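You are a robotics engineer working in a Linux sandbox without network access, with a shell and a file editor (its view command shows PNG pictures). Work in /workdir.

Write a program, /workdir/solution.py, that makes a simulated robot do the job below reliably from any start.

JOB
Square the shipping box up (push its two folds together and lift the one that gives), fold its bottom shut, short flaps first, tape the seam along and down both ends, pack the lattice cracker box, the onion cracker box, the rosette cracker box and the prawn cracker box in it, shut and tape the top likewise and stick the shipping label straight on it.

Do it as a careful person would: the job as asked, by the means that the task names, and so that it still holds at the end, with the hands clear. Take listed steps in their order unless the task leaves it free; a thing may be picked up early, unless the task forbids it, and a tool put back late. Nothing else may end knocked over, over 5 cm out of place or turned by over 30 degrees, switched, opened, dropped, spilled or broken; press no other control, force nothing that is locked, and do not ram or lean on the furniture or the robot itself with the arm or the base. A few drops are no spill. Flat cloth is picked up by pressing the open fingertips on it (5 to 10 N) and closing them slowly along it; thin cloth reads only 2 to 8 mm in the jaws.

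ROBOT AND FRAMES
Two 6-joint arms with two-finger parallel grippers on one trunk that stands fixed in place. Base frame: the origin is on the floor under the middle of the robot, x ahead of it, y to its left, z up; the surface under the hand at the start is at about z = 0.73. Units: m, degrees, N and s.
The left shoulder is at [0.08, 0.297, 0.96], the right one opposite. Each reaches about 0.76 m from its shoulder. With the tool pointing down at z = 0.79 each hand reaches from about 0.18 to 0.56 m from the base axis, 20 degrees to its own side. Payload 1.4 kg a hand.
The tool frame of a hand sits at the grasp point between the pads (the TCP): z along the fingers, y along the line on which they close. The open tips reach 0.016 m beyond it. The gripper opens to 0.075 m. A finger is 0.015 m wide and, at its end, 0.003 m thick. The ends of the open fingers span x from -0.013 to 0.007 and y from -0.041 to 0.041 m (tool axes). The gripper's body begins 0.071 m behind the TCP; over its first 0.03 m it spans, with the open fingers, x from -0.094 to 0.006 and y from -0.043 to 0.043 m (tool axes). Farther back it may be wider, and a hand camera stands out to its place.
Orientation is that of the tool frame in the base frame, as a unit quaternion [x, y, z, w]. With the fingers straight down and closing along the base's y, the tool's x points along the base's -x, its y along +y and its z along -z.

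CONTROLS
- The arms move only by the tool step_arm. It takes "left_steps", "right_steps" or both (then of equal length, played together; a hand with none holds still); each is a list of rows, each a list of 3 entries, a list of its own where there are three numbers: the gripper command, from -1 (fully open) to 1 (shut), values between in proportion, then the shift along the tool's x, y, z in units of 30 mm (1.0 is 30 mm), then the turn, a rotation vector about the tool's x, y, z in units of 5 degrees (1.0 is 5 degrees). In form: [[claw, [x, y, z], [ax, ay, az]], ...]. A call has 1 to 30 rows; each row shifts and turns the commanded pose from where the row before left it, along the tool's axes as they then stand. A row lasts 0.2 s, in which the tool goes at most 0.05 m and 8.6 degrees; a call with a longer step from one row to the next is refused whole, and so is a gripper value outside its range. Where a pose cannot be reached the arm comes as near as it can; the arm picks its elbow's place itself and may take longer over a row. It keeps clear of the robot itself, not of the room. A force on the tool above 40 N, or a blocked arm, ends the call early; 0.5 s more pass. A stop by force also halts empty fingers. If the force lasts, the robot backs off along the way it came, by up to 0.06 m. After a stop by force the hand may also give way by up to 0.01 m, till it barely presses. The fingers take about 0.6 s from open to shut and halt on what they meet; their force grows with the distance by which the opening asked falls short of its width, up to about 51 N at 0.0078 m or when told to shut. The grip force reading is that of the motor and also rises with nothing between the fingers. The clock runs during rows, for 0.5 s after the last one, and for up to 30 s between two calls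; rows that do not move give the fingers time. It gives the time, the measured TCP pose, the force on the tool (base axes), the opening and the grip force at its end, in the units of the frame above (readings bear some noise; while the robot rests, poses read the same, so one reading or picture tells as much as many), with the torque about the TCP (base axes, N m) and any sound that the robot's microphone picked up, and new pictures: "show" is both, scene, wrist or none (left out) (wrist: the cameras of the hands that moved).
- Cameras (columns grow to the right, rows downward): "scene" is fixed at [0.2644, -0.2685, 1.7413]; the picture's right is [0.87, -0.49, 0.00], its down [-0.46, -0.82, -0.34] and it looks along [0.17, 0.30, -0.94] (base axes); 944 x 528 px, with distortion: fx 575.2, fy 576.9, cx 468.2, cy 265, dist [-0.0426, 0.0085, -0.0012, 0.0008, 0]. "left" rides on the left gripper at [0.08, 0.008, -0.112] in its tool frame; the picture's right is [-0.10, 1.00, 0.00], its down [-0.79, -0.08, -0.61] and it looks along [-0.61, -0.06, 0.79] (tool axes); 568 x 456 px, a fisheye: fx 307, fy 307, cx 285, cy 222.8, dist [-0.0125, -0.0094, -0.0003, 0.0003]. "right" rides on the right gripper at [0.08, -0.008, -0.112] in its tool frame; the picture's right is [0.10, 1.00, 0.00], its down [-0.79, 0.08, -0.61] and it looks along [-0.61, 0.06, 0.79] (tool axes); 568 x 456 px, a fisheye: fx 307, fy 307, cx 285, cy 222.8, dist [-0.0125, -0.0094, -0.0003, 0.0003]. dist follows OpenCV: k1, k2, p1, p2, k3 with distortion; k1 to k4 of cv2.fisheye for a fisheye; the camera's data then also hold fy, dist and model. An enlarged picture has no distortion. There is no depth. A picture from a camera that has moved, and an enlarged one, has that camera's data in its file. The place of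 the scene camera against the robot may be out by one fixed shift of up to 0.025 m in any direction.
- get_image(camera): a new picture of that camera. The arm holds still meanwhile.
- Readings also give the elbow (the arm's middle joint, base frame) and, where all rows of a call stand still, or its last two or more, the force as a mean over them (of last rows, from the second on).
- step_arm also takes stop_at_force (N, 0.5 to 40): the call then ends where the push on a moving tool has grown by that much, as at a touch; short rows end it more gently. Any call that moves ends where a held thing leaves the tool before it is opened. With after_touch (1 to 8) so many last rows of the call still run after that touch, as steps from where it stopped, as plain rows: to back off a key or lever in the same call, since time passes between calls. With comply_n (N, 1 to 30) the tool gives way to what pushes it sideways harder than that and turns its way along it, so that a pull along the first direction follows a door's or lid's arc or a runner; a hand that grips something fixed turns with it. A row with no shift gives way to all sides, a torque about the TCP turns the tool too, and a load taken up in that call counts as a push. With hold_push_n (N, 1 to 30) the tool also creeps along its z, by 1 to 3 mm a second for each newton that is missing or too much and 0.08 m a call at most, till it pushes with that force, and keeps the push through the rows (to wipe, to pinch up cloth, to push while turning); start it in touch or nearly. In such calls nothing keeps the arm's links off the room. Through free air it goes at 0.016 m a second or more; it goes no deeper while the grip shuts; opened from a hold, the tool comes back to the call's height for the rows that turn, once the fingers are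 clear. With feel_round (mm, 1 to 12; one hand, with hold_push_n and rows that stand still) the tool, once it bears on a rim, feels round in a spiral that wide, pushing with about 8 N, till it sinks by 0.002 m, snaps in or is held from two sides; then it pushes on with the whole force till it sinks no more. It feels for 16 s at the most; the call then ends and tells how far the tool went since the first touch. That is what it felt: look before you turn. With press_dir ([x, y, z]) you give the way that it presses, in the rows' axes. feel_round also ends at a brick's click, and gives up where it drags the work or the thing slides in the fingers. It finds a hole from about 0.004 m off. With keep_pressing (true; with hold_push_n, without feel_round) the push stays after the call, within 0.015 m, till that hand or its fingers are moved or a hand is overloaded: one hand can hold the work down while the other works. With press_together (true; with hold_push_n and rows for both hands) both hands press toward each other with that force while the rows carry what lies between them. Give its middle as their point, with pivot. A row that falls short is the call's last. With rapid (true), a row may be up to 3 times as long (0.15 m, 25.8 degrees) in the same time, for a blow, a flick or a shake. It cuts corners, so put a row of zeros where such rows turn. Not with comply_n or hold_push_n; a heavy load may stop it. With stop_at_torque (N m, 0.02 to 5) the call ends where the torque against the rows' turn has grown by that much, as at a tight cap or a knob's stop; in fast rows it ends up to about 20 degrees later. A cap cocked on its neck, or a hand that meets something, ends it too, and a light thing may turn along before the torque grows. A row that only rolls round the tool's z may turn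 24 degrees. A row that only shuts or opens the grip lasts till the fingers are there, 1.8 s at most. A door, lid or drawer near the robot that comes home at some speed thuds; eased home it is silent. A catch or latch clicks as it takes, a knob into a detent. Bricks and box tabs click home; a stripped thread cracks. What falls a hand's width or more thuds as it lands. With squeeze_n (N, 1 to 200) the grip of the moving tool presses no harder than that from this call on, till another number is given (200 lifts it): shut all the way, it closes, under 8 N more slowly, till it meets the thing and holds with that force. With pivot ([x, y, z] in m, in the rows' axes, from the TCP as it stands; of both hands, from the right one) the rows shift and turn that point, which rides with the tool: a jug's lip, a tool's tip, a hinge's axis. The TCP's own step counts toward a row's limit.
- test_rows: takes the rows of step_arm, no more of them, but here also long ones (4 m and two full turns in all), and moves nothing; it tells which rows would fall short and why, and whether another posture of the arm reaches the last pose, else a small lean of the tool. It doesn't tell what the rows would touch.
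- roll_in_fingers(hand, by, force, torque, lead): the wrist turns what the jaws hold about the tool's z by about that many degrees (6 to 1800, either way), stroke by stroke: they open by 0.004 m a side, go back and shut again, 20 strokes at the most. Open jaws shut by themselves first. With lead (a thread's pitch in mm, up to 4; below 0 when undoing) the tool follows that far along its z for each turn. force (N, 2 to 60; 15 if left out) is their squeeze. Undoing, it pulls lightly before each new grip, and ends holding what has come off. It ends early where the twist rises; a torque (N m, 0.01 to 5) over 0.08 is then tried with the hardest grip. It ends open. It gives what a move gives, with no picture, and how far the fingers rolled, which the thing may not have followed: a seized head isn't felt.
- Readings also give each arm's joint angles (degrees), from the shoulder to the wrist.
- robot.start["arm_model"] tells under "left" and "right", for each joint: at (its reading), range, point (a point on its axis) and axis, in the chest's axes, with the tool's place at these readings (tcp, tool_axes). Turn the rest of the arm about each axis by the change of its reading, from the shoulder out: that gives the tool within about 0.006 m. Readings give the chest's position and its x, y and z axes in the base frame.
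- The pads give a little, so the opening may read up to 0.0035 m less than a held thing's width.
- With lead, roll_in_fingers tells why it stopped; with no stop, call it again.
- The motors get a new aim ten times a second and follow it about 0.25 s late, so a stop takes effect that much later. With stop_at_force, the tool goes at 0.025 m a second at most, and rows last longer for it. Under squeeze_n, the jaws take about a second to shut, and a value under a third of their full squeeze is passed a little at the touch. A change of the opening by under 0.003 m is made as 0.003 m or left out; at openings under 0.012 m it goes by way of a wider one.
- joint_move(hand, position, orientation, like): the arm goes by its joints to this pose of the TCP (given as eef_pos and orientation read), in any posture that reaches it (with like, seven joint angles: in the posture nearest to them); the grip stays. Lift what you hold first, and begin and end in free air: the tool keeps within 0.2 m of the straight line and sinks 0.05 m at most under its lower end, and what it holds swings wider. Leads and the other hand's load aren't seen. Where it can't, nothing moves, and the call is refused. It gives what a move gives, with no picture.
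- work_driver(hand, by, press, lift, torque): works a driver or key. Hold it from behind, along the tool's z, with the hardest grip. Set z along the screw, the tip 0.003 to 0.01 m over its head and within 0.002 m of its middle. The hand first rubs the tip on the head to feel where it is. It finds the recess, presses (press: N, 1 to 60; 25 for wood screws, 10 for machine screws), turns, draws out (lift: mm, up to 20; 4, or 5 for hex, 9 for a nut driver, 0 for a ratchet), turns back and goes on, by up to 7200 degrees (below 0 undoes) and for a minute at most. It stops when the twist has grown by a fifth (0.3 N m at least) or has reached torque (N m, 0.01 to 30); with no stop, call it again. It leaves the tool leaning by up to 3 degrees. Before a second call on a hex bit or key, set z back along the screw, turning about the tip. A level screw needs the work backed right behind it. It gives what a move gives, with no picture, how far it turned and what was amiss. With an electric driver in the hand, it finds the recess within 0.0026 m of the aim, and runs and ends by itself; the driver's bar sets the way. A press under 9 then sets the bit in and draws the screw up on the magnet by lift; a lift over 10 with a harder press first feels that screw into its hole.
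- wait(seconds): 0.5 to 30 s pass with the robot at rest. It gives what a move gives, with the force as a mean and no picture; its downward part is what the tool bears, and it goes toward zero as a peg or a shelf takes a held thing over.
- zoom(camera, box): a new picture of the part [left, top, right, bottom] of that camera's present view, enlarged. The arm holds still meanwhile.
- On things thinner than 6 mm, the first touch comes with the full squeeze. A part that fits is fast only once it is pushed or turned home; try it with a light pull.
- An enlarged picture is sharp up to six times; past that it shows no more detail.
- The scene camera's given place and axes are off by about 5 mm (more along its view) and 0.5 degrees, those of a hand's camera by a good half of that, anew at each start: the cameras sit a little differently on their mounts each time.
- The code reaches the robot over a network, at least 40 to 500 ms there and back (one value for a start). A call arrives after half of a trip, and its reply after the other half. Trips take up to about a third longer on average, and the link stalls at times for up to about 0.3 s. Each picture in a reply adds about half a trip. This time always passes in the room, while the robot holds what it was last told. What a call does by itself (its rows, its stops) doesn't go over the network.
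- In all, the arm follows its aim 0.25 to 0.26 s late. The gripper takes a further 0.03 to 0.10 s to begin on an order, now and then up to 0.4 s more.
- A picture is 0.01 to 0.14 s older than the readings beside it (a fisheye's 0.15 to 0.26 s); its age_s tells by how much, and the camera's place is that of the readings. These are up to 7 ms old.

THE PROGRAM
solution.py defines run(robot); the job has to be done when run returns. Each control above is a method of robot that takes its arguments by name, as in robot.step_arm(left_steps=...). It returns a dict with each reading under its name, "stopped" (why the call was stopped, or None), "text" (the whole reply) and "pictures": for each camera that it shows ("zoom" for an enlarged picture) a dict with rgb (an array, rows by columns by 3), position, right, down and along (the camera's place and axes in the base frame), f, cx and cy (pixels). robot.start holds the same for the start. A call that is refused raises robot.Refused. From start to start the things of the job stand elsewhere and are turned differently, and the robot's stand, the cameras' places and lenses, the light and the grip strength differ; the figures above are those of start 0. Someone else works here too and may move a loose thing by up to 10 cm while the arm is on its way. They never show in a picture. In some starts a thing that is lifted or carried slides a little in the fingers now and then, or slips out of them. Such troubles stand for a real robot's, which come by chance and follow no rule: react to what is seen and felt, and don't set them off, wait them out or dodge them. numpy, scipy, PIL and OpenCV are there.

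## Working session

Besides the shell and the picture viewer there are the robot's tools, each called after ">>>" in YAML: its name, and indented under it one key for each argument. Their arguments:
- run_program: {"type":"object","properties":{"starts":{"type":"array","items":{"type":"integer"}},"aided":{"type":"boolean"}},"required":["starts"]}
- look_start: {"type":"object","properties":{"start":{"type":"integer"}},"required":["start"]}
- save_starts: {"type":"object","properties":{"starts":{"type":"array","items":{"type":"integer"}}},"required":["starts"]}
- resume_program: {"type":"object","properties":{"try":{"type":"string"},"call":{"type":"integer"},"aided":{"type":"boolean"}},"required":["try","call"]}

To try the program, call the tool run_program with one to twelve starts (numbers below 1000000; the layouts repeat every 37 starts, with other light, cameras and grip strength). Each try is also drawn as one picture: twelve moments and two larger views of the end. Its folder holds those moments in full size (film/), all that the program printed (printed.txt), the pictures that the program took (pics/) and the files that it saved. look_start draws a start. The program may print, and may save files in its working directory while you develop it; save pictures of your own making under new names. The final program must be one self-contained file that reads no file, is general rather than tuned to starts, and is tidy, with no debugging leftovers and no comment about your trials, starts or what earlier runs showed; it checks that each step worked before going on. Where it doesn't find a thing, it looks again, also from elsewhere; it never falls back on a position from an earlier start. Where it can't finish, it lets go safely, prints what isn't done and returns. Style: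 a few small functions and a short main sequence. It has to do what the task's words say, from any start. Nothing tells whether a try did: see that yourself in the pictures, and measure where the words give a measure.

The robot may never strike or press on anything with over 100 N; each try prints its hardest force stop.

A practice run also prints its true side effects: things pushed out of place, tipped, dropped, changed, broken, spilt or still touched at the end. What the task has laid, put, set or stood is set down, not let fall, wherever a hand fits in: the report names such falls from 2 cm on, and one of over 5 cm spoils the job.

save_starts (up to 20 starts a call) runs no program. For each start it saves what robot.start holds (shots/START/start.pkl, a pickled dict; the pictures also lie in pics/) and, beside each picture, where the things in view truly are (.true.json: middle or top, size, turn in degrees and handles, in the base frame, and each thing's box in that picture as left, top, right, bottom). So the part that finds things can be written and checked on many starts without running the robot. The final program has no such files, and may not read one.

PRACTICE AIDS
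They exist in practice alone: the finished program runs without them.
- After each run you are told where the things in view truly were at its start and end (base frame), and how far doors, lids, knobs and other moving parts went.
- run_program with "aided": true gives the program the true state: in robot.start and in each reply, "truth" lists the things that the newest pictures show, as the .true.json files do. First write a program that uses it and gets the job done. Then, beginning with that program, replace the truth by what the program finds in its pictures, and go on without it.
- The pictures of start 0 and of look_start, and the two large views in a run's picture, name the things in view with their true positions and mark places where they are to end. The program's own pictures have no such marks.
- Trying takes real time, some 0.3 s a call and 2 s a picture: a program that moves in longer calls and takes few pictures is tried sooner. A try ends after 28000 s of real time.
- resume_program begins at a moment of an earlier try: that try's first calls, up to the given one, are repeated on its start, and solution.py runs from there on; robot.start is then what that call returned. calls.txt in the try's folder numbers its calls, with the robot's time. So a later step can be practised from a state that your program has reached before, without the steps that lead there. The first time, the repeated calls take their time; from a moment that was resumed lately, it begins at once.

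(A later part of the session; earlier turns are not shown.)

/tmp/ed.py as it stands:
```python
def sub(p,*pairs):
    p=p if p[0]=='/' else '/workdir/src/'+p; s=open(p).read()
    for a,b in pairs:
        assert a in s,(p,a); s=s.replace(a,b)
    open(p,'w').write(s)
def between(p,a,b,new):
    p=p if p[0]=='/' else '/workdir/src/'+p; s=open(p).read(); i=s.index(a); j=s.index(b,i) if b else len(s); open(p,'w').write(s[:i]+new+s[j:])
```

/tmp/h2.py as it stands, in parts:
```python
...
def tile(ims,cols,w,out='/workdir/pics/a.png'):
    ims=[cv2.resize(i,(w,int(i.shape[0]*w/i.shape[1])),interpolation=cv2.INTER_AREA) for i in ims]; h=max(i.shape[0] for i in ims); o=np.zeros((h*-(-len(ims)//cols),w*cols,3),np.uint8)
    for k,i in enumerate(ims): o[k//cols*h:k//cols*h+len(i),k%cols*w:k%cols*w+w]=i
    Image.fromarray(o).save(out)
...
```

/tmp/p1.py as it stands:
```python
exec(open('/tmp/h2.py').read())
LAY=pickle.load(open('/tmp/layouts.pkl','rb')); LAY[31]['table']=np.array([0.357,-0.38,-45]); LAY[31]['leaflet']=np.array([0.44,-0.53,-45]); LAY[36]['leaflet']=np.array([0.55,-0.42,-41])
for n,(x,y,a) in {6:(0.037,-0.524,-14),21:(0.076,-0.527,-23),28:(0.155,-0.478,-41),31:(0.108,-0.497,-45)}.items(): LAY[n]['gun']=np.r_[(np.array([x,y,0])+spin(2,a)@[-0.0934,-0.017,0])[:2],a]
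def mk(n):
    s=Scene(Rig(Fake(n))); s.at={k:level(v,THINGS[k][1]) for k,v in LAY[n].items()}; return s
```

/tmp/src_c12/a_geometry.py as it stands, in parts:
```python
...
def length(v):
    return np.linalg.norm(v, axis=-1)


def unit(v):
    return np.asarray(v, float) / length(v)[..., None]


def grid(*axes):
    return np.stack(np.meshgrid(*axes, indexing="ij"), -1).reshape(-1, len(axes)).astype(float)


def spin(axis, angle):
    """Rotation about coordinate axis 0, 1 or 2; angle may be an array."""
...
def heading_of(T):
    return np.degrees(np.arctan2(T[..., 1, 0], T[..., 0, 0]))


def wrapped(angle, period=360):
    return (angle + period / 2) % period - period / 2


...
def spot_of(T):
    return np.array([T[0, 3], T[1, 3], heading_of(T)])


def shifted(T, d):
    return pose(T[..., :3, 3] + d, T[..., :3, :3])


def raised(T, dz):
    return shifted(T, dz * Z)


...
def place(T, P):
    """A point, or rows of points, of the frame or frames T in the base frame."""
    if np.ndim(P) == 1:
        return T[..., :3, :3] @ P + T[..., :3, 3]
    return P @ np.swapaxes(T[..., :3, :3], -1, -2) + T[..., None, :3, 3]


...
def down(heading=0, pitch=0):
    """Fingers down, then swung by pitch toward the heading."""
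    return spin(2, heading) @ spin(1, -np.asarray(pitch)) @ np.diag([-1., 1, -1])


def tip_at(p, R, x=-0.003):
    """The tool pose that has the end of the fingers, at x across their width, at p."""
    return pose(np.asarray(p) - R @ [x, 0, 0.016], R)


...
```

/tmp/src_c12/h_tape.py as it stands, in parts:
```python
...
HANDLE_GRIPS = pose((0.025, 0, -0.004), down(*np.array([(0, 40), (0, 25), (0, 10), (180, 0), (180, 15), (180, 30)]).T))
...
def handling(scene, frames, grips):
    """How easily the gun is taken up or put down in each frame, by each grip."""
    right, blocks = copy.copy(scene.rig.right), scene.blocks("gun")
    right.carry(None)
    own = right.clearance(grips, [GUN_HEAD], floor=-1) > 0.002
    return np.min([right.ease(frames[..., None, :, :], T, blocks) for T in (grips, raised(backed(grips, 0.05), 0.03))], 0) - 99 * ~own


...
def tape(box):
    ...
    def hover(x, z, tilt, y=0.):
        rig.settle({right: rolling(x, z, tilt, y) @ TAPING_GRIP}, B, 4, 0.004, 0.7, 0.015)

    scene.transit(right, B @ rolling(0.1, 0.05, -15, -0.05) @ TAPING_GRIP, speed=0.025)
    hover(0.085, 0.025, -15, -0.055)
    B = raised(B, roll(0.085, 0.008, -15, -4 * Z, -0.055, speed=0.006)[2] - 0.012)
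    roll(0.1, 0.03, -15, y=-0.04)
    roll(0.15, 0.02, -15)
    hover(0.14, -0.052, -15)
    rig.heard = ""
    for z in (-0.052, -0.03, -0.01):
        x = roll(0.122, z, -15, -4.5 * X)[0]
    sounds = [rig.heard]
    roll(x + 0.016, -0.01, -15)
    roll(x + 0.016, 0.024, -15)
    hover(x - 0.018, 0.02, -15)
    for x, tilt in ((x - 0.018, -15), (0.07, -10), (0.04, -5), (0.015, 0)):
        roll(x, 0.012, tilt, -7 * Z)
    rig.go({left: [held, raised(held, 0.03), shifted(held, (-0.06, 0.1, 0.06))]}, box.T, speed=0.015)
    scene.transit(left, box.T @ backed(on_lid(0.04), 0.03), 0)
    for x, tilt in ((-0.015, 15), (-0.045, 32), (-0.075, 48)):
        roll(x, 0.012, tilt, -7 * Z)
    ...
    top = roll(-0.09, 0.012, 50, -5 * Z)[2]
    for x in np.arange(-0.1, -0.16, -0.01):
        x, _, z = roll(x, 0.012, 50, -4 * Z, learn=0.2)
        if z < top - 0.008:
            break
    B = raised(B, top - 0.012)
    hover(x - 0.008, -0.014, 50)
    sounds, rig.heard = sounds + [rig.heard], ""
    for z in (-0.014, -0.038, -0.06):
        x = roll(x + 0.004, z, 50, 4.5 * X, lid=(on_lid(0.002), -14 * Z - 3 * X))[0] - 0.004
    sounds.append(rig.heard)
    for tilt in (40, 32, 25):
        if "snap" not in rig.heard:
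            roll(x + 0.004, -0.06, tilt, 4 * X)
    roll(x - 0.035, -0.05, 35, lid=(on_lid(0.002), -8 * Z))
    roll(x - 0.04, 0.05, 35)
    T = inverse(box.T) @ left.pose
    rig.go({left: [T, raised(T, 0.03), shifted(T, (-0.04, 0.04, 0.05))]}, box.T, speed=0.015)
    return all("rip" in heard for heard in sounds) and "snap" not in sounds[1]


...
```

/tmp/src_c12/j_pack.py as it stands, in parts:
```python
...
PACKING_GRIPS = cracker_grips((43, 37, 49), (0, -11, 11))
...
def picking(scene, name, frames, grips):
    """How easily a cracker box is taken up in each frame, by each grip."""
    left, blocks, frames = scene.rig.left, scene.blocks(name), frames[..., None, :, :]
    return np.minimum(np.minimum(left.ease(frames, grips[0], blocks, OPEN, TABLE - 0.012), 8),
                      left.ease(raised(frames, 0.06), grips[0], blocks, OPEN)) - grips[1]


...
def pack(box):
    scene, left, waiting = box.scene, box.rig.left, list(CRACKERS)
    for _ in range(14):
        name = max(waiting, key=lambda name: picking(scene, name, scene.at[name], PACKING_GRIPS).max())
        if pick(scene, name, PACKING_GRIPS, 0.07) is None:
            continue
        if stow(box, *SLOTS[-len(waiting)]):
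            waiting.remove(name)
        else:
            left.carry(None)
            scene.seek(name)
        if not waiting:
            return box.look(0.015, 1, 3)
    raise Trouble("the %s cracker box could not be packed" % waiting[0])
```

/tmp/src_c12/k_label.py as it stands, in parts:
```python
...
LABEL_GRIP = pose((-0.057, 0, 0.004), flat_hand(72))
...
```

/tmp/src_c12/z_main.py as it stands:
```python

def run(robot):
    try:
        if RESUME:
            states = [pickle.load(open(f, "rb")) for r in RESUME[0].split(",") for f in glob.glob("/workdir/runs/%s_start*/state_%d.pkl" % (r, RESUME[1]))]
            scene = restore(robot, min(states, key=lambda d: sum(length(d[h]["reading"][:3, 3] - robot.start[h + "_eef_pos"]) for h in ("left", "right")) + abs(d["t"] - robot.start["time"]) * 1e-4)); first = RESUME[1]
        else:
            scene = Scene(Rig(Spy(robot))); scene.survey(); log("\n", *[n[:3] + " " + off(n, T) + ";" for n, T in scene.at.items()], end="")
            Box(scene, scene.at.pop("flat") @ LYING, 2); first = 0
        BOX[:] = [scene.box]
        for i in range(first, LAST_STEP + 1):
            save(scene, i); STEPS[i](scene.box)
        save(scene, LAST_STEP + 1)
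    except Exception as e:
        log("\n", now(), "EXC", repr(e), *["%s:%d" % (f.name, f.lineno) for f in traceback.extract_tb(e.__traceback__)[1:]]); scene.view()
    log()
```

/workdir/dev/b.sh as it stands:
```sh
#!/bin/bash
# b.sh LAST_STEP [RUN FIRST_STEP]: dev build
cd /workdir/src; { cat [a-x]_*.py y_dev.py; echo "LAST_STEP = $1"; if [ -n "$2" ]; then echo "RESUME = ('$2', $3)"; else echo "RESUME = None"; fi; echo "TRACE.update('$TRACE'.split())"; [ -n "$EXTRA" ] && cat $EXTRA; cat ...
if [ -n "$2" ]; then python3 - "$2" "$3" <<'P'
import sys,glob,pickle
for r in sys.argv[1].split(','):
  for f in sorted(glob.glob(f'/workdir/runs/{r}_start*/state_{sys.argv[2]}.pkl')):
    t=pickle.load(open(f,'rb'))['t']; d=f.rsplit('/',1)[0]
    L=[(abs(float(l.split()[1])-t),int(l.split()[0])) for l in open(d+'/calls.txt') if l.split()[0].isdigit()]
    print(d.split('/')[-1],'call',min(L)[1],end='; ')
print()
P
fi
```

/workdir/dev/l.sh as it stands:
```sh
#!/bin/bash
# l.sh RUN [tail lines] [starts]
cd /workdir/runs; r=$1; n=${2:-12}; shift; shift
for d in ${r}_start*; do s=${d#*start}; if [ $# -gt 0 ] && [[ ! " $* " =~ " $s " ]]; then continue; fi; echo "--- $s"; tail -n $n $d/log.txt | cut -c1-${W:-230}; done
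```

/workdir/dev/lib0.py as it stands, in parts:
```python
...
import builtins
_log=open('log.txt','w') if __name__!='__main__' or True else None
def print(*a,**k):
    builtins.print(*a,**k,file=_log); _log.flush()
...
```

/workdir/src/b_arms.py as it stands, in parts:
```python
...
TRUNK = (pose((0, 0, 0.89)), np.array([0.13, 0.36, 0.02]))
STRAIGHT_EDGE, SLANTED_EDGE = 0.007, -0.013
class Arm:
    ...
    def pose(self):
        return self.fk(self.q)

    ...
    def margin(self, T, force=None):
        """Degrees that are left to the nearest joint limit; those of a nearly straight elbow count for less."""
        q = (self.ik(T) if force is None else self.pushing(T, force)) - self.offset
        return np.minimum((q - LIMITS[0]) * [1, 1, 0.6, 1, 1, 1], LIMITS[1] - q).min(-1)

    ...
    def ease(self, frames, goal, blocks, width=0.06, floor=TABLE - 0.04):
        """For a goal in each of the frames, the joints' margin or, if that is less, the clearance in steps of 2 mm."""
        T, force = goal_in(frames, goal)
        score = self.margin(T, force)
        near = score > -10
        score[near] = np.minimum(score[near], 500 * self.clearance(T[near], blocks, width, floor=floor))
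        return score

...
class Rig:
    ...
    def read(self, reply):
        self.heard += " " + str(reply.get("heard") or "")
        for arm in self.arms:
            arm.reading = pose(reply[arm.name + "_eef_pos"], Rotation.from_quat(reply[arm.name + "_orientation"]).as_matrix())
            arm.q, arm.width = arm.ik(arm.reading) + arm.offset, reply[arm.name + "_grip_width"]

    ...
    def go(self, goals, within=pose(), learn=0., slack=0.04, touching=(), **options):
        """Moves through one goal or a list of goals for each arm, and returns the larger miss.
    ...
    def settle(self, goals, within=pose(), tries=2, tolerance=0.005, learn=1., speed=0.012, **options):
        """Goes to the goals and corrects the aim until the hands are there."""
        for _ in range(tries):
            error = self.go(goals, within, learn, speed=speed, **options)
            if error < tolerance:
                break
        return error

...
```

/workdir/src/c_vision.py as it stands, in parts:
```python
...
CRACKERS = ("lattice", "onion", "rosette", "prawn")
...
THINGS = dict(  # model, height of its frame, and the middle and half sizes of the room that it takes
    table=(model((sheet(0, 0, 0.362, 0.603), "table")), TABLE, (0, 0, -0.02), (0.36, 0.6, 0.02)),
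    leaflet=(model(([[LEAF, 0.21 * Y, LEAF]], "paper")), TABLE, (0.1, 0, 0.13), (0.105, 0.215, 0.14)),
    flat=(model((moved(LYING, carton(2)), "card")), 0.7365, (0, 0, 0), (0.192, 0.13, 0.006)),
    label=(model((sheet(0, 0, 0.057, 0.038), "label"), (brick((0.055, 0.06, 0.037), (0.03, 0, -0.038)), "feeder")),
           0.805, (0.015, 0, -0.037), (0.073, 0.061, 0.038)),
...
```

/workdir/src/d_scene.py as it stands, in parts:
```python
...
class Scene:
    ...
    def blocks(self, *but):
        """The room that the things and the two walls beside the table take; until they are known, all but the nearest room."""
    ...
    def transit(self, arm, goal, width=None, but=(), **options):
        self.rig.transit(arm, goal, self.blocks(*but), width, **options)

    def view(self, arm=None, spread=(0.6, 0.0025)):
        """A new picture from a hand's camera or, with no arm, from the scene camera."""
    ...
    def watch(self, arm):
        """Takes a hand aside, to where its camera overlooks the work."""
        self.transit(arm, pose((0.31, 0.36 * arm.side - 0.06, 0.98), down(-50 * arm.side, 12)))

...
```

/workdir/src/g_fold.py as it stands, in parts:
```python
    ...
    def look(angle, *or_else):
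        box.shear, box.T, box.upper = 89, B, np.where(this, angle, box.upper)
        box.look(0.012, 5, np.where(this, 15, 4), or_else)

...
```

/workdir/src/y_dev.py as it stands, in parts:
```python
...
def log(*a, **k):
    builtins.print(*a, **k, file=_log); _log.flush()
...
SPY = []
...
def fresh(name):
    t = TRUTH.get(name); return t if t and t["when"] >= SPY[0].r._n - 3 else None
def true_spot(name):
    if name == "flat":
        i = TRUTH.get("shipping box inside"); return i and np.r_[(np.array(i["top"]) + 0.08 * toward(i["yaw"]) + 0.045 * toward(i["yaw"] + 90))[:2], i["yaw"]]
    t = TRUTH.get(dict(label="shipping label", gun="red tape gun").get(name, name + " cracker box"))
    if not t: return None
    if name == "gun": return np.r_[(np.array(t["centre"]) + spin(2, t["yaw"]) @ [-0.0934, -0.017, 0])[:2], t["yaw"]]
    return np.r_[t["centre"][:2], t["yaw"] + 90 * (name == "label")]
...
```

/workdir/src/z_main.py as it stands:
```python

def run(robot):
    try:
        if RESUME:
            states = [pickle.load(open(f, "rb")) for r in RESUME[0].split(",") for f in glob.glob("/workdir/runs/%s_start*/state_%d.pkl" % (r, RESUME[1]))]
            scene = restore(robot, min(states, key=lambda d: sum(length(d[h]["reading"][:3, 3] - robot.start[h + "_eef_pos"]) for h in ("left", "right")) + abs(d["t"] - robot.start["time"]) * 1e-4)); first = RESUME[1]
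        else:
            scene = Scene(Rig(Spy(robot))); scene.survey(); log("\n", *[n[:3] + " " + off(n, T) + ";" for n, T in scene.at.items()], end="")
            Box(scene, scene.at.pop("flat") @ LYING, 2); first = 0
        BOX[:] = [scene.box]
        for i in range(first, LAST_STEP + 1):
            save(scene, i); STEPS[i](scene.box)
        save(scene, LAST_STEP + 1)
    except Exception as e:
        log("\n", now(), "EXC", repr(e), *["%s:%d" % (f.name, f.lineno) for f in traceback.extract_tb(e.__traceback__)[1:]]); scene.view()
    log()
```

View /workdir/pics/a.png

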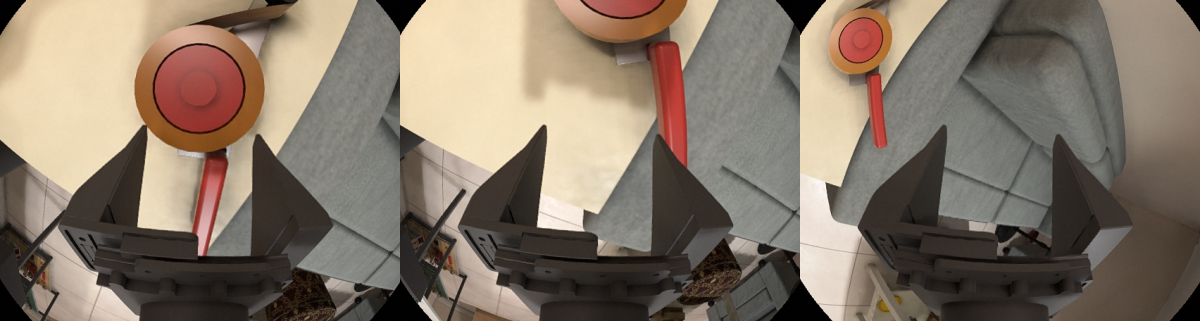

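```bash
cd /workdir; python3 - <<'E'
import sys; sys.path.insert(0,'/tmp')
from ed import *
sub('h_tape.py',('hover(0.14, -0.052, -15)','hover(0.14, -0.043, -15)'),('for z in (-0.052, -0.03, -0.01):','for z in (-0.043, -0.025, -0.008):'),
('    sounds = [rig.heard]\n','    sounds, rig.heard = [rig.heard], ""\n'),('for z in (-0.014, -0.038, -0.06):','for z in (-0.014, -0.034, -0.052):'),('roll(x + 0.004, -0.06, tilt, 4 * X)','roll(x + 0.004, -0.052, tilt, 4 * X)'))
sub('j_pack.py',('''            return box.look(0.015, 1, 3)''','''            scene.watch(left)
            return box.look(0.015, 1, 3)'''))
E
cat > /tmp/k2.py <<'E'
exec(open('/tmp/p1.py').read())
end,x,pitch,roll=grid((0,180),(-0.025,0,0.018),(-20,0,20,40,55,68),(-24,-12,0,12,24)).T
G=pose(R=spin(2,end))@pose(np.c_[x,0*x,0*x+0.003],spin(0,roll)@down(0,pitch)); W=(G,np.abs(roll)/6)
for n in range(37):
    s=mk(n); out=''
    for c in CRACKERS:
        a=picking(s,c,s.at[c],PACKING_GRIPS).max(); b=picking(s,c,s.at[c],W).max()
        if a<3:
            keep=dict(s.at); [s.at.pop(k) for k in CRACKERS+('flat',) if k!=c]; a2=picking(s,c,s.at[c],PACKING_GRIPS).max(); b2=picking(s,c,s.at[c],W).max(); s.at=keep
            d=s.at[c][:3,3]-s.left.axis; out+=' %s r%.2f y%.0f: %.0f/%.0f alone %.0f/%.0f;'%(c[:3],length(d[:2]),abs(wrapped(heading_of(s.at[c])-np.degrees(np.arctan2(d[1],d[0])),180)),a,b,a2,b2)
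    g=handling(s,s.at['gun'],HANDLE_GRIPS).max(); d=s.at['gun'][:3,3]-s.right.axis
    if g<5: out+=' GUN r%.2f y%.0f %.0f'%(length(d[:2]),wrapped(heading_of(s.at['gun'])-np.degrees(np.arctan2(d[1],d[0]))),g)
    l=s.left.ease(s.at['label'],np.array([LABEL_GRIP,shifted(LABEL_GRIP,(-0.05,0,0.01)),shifted(LABEL_GRIP,(0,0,0.1))]),s.blocks('label',*CRACKERS,'flat'),0.03).min()
    if l<5: out+=' LABEL %.0f'%l
    print(n,'R' if heading_of(s.at['table'])<-20 else '',out)
E
python3 /tmp/k2.py
```

```text
Traceback (most recent call last):
  File "/tmp/k2.py", line 10, in <module>
    d=s.at[c][:3,3]-s.left.axis; out+=' %s r%.2f y%.0f: %.0f/%.0f alone %.0f/%.0f;'%(c[:3],length(d[:2]),abs(wrapped(heading_of(s.at[c])-np.degrees(np.arctan2(d[1],d[0])),180)),a,b,a2,b2)
                    ^^^^^^
AttributeError: 'Scene' object has no attribute 'left'
```

```bash
cd /tmp; sed -i 's/s\.left/s.rig.left/g; s/s\.right/s.rig.right/g' k2.py; python3 /tmp/k2.py
```

```text
0   ros r0.34 y10: 2/8 alone 8/8; pra r0.36 y28: -2/8 alone -2/8; LABEL -3
1   ros r0.38 y21: -2/8 alone 0/8; pra r0.51 y54: -10/3 alone -10/3;
2   lat r0.38 y57: 2/8 alone 8/8; ros r0.52 y52: -5/-0 alone -5/-0;
3  
4   oni r0.40 y65: 1/8 alone 1/8; ros r0.50 y55: -1/-0 alone -1/-0;
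5   oni r0.39 y84: 2/8 alone 8/8; ros r0.54 y4: -1/3 alone 8/8;
6 R  pra r0.68 y14: -15/3 alone -15/3;
7   lat r0.26 y60: 2/8 alone 8/8; ros r0.39 y53: -1/6 alone -0/8; LABEL -6
8   ros r0.48 y51: 2/8 alone 8/8; pra r0.47 y86: -2/2 alone -1/2; GUN r0.58 y65 -10
9 R  pra r0.72 y9: -33/-11 alone -33/5;
10   ros r0.34 y7: 2/8 alone 8/8;
11   lat r0.33 y69: 2/8 alone 8/8; ros r0.48 y23: 2/8 alone 8/8; pra r0.40 y15: 2/8 alone 8/8;
12   ros r0.49 y81: 1/1 alone 8/8;
13  
14   oni r0.40 y68: 2/8 alone 8/8; ros r0.47 y33: 2/8 alone 8/8;
15   ros r0.44 y13: 2/8 alone 8/8; pra r0.56 y12: 2/8 alone 8/8;
16   ros r0.38 y37: 2/8 alone 8/8;
17   lat r0.51 y90: -3/8 alone -3/8; pra r0.39 y44: 3/8 alone 8/8;
18 R  lat r0.64 y51: -12/0 alone 1/3; pra r0.66 y10: 1/6 alone 1/6; GUN r0.11 y31 -15
19   ros r0.41 y14: 2/8 alone 8/8; pra r0.34 y71: -2/2 alone -2/2;
20   lat r0.31 y53: 3/8 alone 8/8; oni r0.28 y87: 2/8 alone 8/8; ros r0.41 y9: 2/8 alone 8/8; pra r0.43 y73: 2/8 alone 8/8;
21 R  ros r0.60 y8: 2/8 alone 8/8; pra r0.62 y51: -4/3 alone 3/5;
22 R  ros r0.61 y89: -23/-2 alone -23/-2; pra r0.67 y60: -24/-7 alone -24/-1; GUN r0.07 y-23 -14
23 R  pra r0.62 y12: -1/2 alone 8/8;
24   ros r0.44 y52: -5/8 alone -5/8;
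25   pra r0.49 y71: -1/2 alone -1/2;
26   oni r0.41 y4: 2/7 alone 8/8; ros r0.44 y28: -0/1 alone 8/8;
27  
28 R  ros r0.67 y82: -43/-29 alone -43/-29; pra r0.69 y34: -21/5 alone -21/5; GUN r0.13 y43 -7 LABEL -19
29   pra r0.51 y31: 2/8 alone 8/8;
30   ros r0.61 y84: -24/-3 alone -24/-3; pra r0.50 y60: 2/8 alone 8/8;
31 R  GUN r0.15 y57 2
32   ros r0.42 y63: -3/8 alone -3/8;
33   oni r0.41 y6: 2/8 alone 8/8; LABEL 4
34 R  oni r0.58 y83: -0/2 alone -0/2; ros r0.63 y81: -24/-4 alone -24/-4; pra r0.69 y6: -21/-1 alone -21/5;
35   ros r0.51 y69: -10/-8 alone -10/-8;
36 R  oni r0.61 y51: 1/3 alone 4/5; pra r0.59 y23: -4/6 alone -4/8;
```

```bash
cat > /tmp/k3.py <<'E'
exec(open('/tmp/p1.py').read())
def plan(s,title='',extra=()):
    im=np.full((400,400,3),255,np.uint8); px=lambda P:np.int32(np.c_[200-P[:,1]*270,330-P[:,0]*270])
    sq=np.array([(-1,-1,0),(1,-1,0),(1,1,0),(-1,1,0)])
    col=dict(lattice=(255,140,0),onion=(0,160,0),rosette=(255,80,160),prawn=(0,60,255),gun=(255,0,0),label=(0,0,0),flat=(150,100,50))
    for k,T in s.at.items():
        cv2.polylines(im,[px(place(T@pose(THINGS[k][2]),sq*THINGS[k][3]))],True,col.get(k,(150,150,150)),1,cv2.LINE_AA)
        if k in('gun','label'): cv2.circle(im,tuple(px(place(T,-0.055*X)[None])[0].tolist()),3,col[k],-1)
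    for a in s.rig.arms:
        c=tuple(px(a.axis[None])[0].tolist()); cv2.circle(im,c,4,(0,0,0),-1); cv2.circle(im,c,int(0.55*270),(200,200,255),1)
    cv2.polylines(im,[px(sq*TRUNK[1])],True,(0,0,0),1)
    for P in extra: cv2.polylines(im,[px(P)],True,(0,200,200),1,cv2.LINE_AA)
    cv2.putText(im,title,(5,390),0,0.6,(0,0,0),1,cv2.LINE_AA); return im
if __name__=='__main__': tile([plan(mk(int(n)),n) for n in sys.argv[1:]],4,400)
E
python3 /tmp/k3.py 1 2 4 8 25 30 35 9 18 22 28 34
```

```text
(no output)
```

View /workdir/pics/a.png

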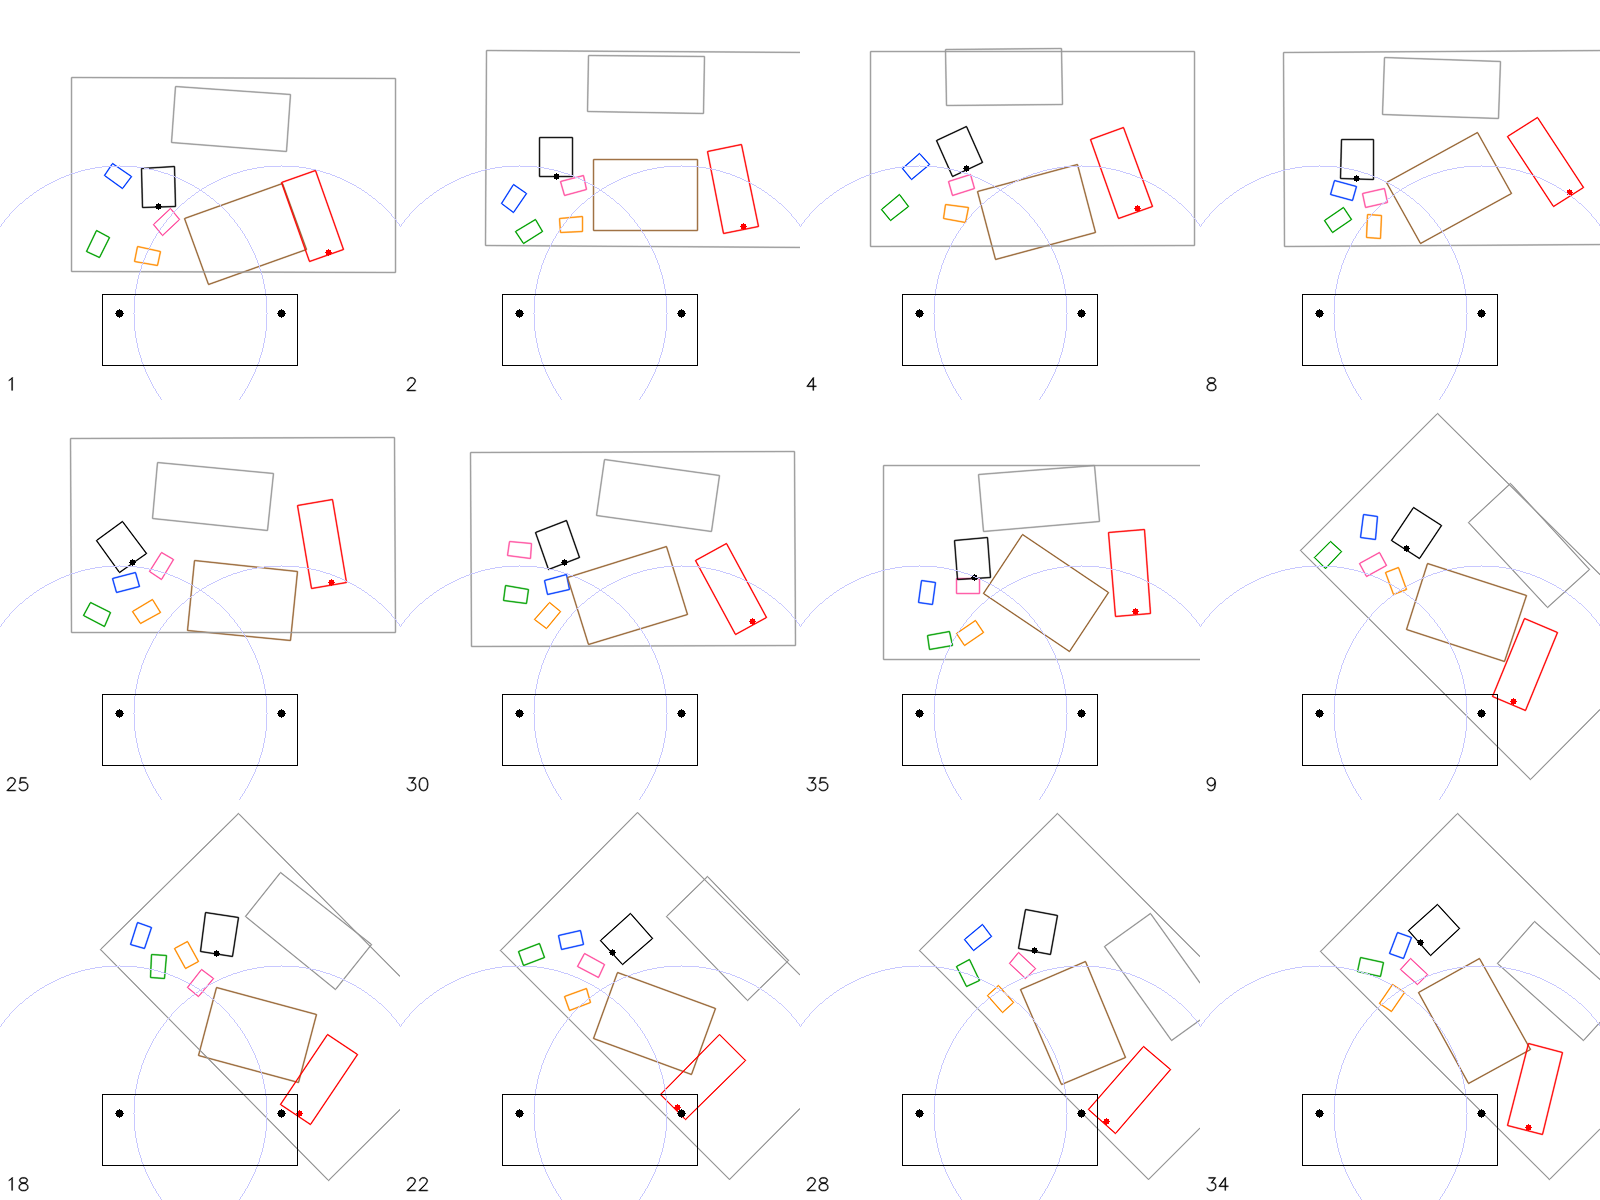

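```bash
cd /workdir; cat > /tmp/x1.py <<'E'
def exp(box):
    scene, rig, left = box.scene, box.rig, box.rig.left
    def true():
        scene.view(); t = fresh("prawn cracker box")
        if not t: scene.view(left); t = fresh("prawn cracker box")
        return true_spot("prawn")
    for pitch, roll, jaws in ((15, 0, 0), (35, 0, 0), (55, 0, 0), (68, 0, 0), (55, 0, 0.025), (55, 30, 0), (55, 90, 0), (40, 90, 0)):
        s = true(); P = np.r_[s[:2], 0.768]; d = unit((P - left.axis) * [1, 1, 0])
        T = tip_at(P, down(np.degrees(np.arctan2(d[1], d[0])), pitch) @ spin(2, roll), STRAIGHT_EDGE)
        scene.transit(left, raised(T, 0.04), jaws); rig.settle({left: raised(T, 0.02)})
        rig.go({left: (T, -5 * Z)}, learn=0.6, touching=[left], speed=0.007)
        log("\n", pitch, roll, jaws, "m%.0f" % left.margin(T), end="")
        for way in (-0.04 * d, 0 * d, 0.03 * np.cross(Z, d), 0 * d):
            a, p = true(), place(left.pose, left.tip)
            rig.settle({left: (shifted(T, way), -5 * Z)}, learn=0.8, touching=[left], speed=0.008)
            b, q = true(), place(left.pose, left.tip)
            log("  hand %.0f thing %.0f/%.0f f%.0f" % (1000 * length((q - p)[:2]), 1000 * length((b - a)[:2]), b[2] - a[2], SPY[0].last["left_contact_force"][2]), end="")
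        rig.go({left: [left.pose, raised(left.pose, 0.05)]}, speed=0.015)
STEPS = list(STEPS); STEPS[5] = exp
E
EXTRA=/tmp/x1.py dev/b.sh 5 094 5
```

```text
094_start14 call 347; 094_start15 call 351; 
```

>>> resume_program:
  try: "094_start14"
  call: 347
  aided: true

```text
start 14: the program ran to its end; ended at 721 s after 173 calls; force stops 5, the hardest at 46 N; side effects: none; picture: runs/102_start14/film.png
truly, at the start (base frame, m): shipping box middle [0.48, -0.026, 0.732], turned -87.0 degrees; lattice cracker box middle [0.447, 0.266, 0.749], turned -25.0 degrees; shipping box inside top [0.435, -0.028, 0.813], turned -87.0 degrees; onion cracker box middle [0.454, 0.383, 0.749], turned 80.0 degrees; rosette cracker box middle [0.506, 0.158, 0.749], turned 129.0 degrees; prawn cracker box middle [0.551, 0.394, 0.749], turned 77.0 degrees; shipping label middle [0.66, 0.126, 0.805], turned -100.0 degrees; shipping box left bottom flap middle [0.391, 0.0, 0.738], turned to 0.0 degrees (shut 90.0, open 0.0); shipping box front bottom flap middle [0.388, -0.03, 0.732], turned to 0.0 degrees (shut 90.0, open 0.0); shipping box back bottom flap middle [0.396, -0.19, 0.741], turned to 0.0 degrees (shut 90.0, open 0.0); shipping box left wall middle [0.478, 0.004, 0.738], turned to 2.0 degrees (shut 90.0, open 0.0); shipping box back wall middle [0.487, -0.186, 0.741], turned to 178.0 degrees (shut 90.0, open 0.0); shipping box left top flap middle [0.566, 0.008, 0.738], turned to 0.0 degrees (shut 90.0, open 0.0); shipping box front top flap middle [0.571, -0.022, 0.732], turned to 0.0 degrees (shut 90.0, open 0.0); shipping box back top flap middle [0.578, -0.182, 0.741], turned to 0.0 degrees (shut 90.0, open 0.0); label feeder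 middle [0.685, 0.122, 0.767], turned -100.0 degrees
truly, at the end (base frame, m): shipping box middle [0.439, -0.18, 0.861], turned -35.0 degrees; lattice cracker box middle [0.447, 0.268, 0.749], turned -24.0 degrees; shipping box inside top [0.486, -0.113, 0.906], turned -35.0 degrees; onion cracker box middle [0.504, 0.433, 0.749], turned 79.0 degrees; rosette cracker box middle [0.498, 0.191, 0.749], turned 118.0 degrees; prawn cracker box middle [0.688, 0.455, 0.749], turned 84.0 degrees; shipping label middle [0.66, 0.126, 0.805], turned -100.0 degrees; red tape gun middle [0.46, -0.654, 0.759], turned 20.0 degrees; label feeder middle [0.685, 0.122, 0.767], turned -100.0 degrees
truly, parts that move: shipping box left bottom flap turns from 90 (shut) to 0 (open) degrees: 0 at the start, 0 to 90 on the way, 90 at the end; shipping box front bottom flap turns from 90 (shut) to 0 (open) degrees: 0 at the start, 0 to 0 on the way, 0 at the end; shipping box back bottom flap turns from 90 (shut) to 0 (open) degrees: 0 at the start, 0 to 90.3 on the way, 90.3 at the end; shipping box left wall turns from 90 (shut) to 0 (open) degrees: 2 at the start, 2 to 91.8 on the way, 91.8 at the end; shipping box back wall turns from 90 (shut) to 0 (open) degrees: 178 at the start, 88.2 to 178 on the way, 88.2 at the end; shipping box left top flap turns from 90 (shut) to 0 (open) degrees: 0 at the start, 0 to 1 on the way, 1 at the end; shipping box front top flap turns from 90 (shut) to 0 (open) degrees: 0 at the start, 0 to 0 on the way, 0 at the end; shipping box back top flap turns from 90 (shut) to 0 (open) degrees: 0 at the start, -0.2 to 0 on the way, -0.2 at the end
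```

```bash
cd /workdir; W=330 dev/l.sh 102 12 | sed 's/\[l gap[^]]*\]//g'
```

```text
--- 14

== 5 exp #0 t=542
 15 0 0 m21  hand 26 thing 22/0 f3  hand 33 thing 35/0 f5  hand 26 thing 22/-1 f7  hand 11 thing 6/1 f4
 35 0 0 m39  hand 23 thing 18/0 f3  hand 30 thing 31/0 f8  hand 28 thing 21/-2 f3  hand 8 thing 0/0 f4
 55 0 0 m50  hand 43 thing 0/0 f2  hand 50 thing 30/7 f2  hand 29 thing 0/0 f1  hand 29 thing 3/-2 f2 
 68 0 0 m36    hand 45 thing 0/0 f10 STOP 76 pped in row 4 (left hand): the force on the tool passed its limit a   hand 6 thing 0/0 f4 STOP 79 pped in row 6 (left hand): the force on the tool passed its limit a [l gap65/2 q-1,10,0,-9,-0,
 55 0 0.025 m44  hand 33 thing 0/0 f8  hand 32 thing 29/9 f12  hand 20 thing 3/0 f14  hand 5 thing 0/0 f13
 55 30 0 m39  hand 41 thing 0/0 f5  hand 50 thing 37/0 f10  hand 26 thing 0/0 f7  hand 24 thing 0/0 f4
 55 90 0 m33    hand 33 thing 10/-5 f2  hand 30 thing 9/1 f9 STOP 144 pped in row 2 (left hand): the force on the tool passed its limit a   hand 5 thing 0/0 f1 STOP 147 pped in row 8 (left hand): the force on the tool passed its limit a [
 40 90 0 m25    hand 33 thing 6/-3 f3    hand 21 thing 19/1 f10    hand 3 thing 1/0 f12  [l gap61/6 q-5,5,-1,
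== 6 pack #173 t=721
```

```bash
cd /workdir
cat > /tmp/k4.py <<'E'
exec(open('/tmp/p1.py').read())
for n in (8,6,9,18,21,22,23,28,31,34,36):
    s=mk(n); tr=[t for f in glob.glob(f'/workdir/shots/{n}/**/*.true.json',recursive=True) for t in (lambda j:j if isinstance(j,list) else j.get('things',j.get('objects',[])))(json.load(open(f))) if 'gun' in t['name']]
    t=tr and np.r_[(np.array(tr[0]['centre'])+spin(2,tr[0]['yaw'])@[-0.0934,-0.017,0])[:2],tr[0]['yaw']]
    P=grid((0,180),(0.025,0.04,0.052),range(-30,61,10),(-24,-12,0,12,24)); G=pose(np.c_[P[:,1],0*P[:,1],0*P[:,1]-0.004],spin(0,P[:,3])@down(P[:,0],P[:,2]))
    sc=handling(s,s.at['gun'],G); i=sc.argmax(); z=np.where(P[:,3]==0,sc,-99); j=z.argmax(); r=s.rig.right
    print(n,spot_of(s.at['gun']),t,'best %.0f'%sc[i],P[i],'noroll %.0f'%z[j],P[j],'m%.0f'%r.margin(s.at['gun']@G[j]))
E
python3 /tmp/k4.py
```

```text
8 [ 0.554 -0.599 33.44 ] [] best 22 [  0.      0.025  50.    -12.   ] noroll 13 [ 0.     0.025 60.     0.   ] m13
6 [ -0.058  -0.518 -14.   ] [] best 25 [180.      0.025   0.      0.   ] noroll 25 [180.      0.025   0.      0.   ] m25
9 [  0.155  -0.44  -22.   ] [  0.155  -0.44  -22.   ] best 19 [ 0.     0.025 30.    24.   ] noroll 8 [ 0.     0.025 20.     0.   ] m13
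18 [  0.107  -0.4   -34.   ] [  0.107  -0.4   -34.   ] best 1 [180.     0.04 -10.    24.  ] noroll -9 [ 0.     0.025 20.     0.   ] m-0
21 [ -0.017  -0.506 -23.   ] [] best 25 [180.      0.025   0.      0.   ] noroll 25 [180.      0.025   0.      0.   ] m27
22 [  0.123  -0.325 -45.   ] [  0.123  -0.325 -45.   ] best -8 [180.      0.025  10.    -24.   ] noroll -13 [ 0.     0.025 20.     0.   ] m-8
23 [ 0.099 -0.489 -8.178] [] best 22 [ 0.     0.025 40.    12.   ] noroll 20 [180.      0.025 -30.      0.   ] m20
28 [  0.073  -0.43  -41.   ] [  0.073  -0.43  -41.   ] best 11 [180.      0.025 -10.     24.   ] noroll -6 [ 0.    0.04 40.    0.  ] m-6
31 [  0.03   -0.443 -45.   ] [] best 15 [180.      0.025 -10.     24.   ] noroll 2 [180.     0.04 -10.     0.  ] m6
34 [  0.061  -0.491 -14.   ] [  0.061  -0.491 -14.   ] best 22 [180.      0.025 -30.      0.   ] noroll 22 [180.      0.025 -30.      0.   ] m23
36 [ 0.09  -0.54  10.972] [] best 25 [180.      0.025   0.      0.   ] noroll 25 [180.      0.025   0.      0.   ] m33
```

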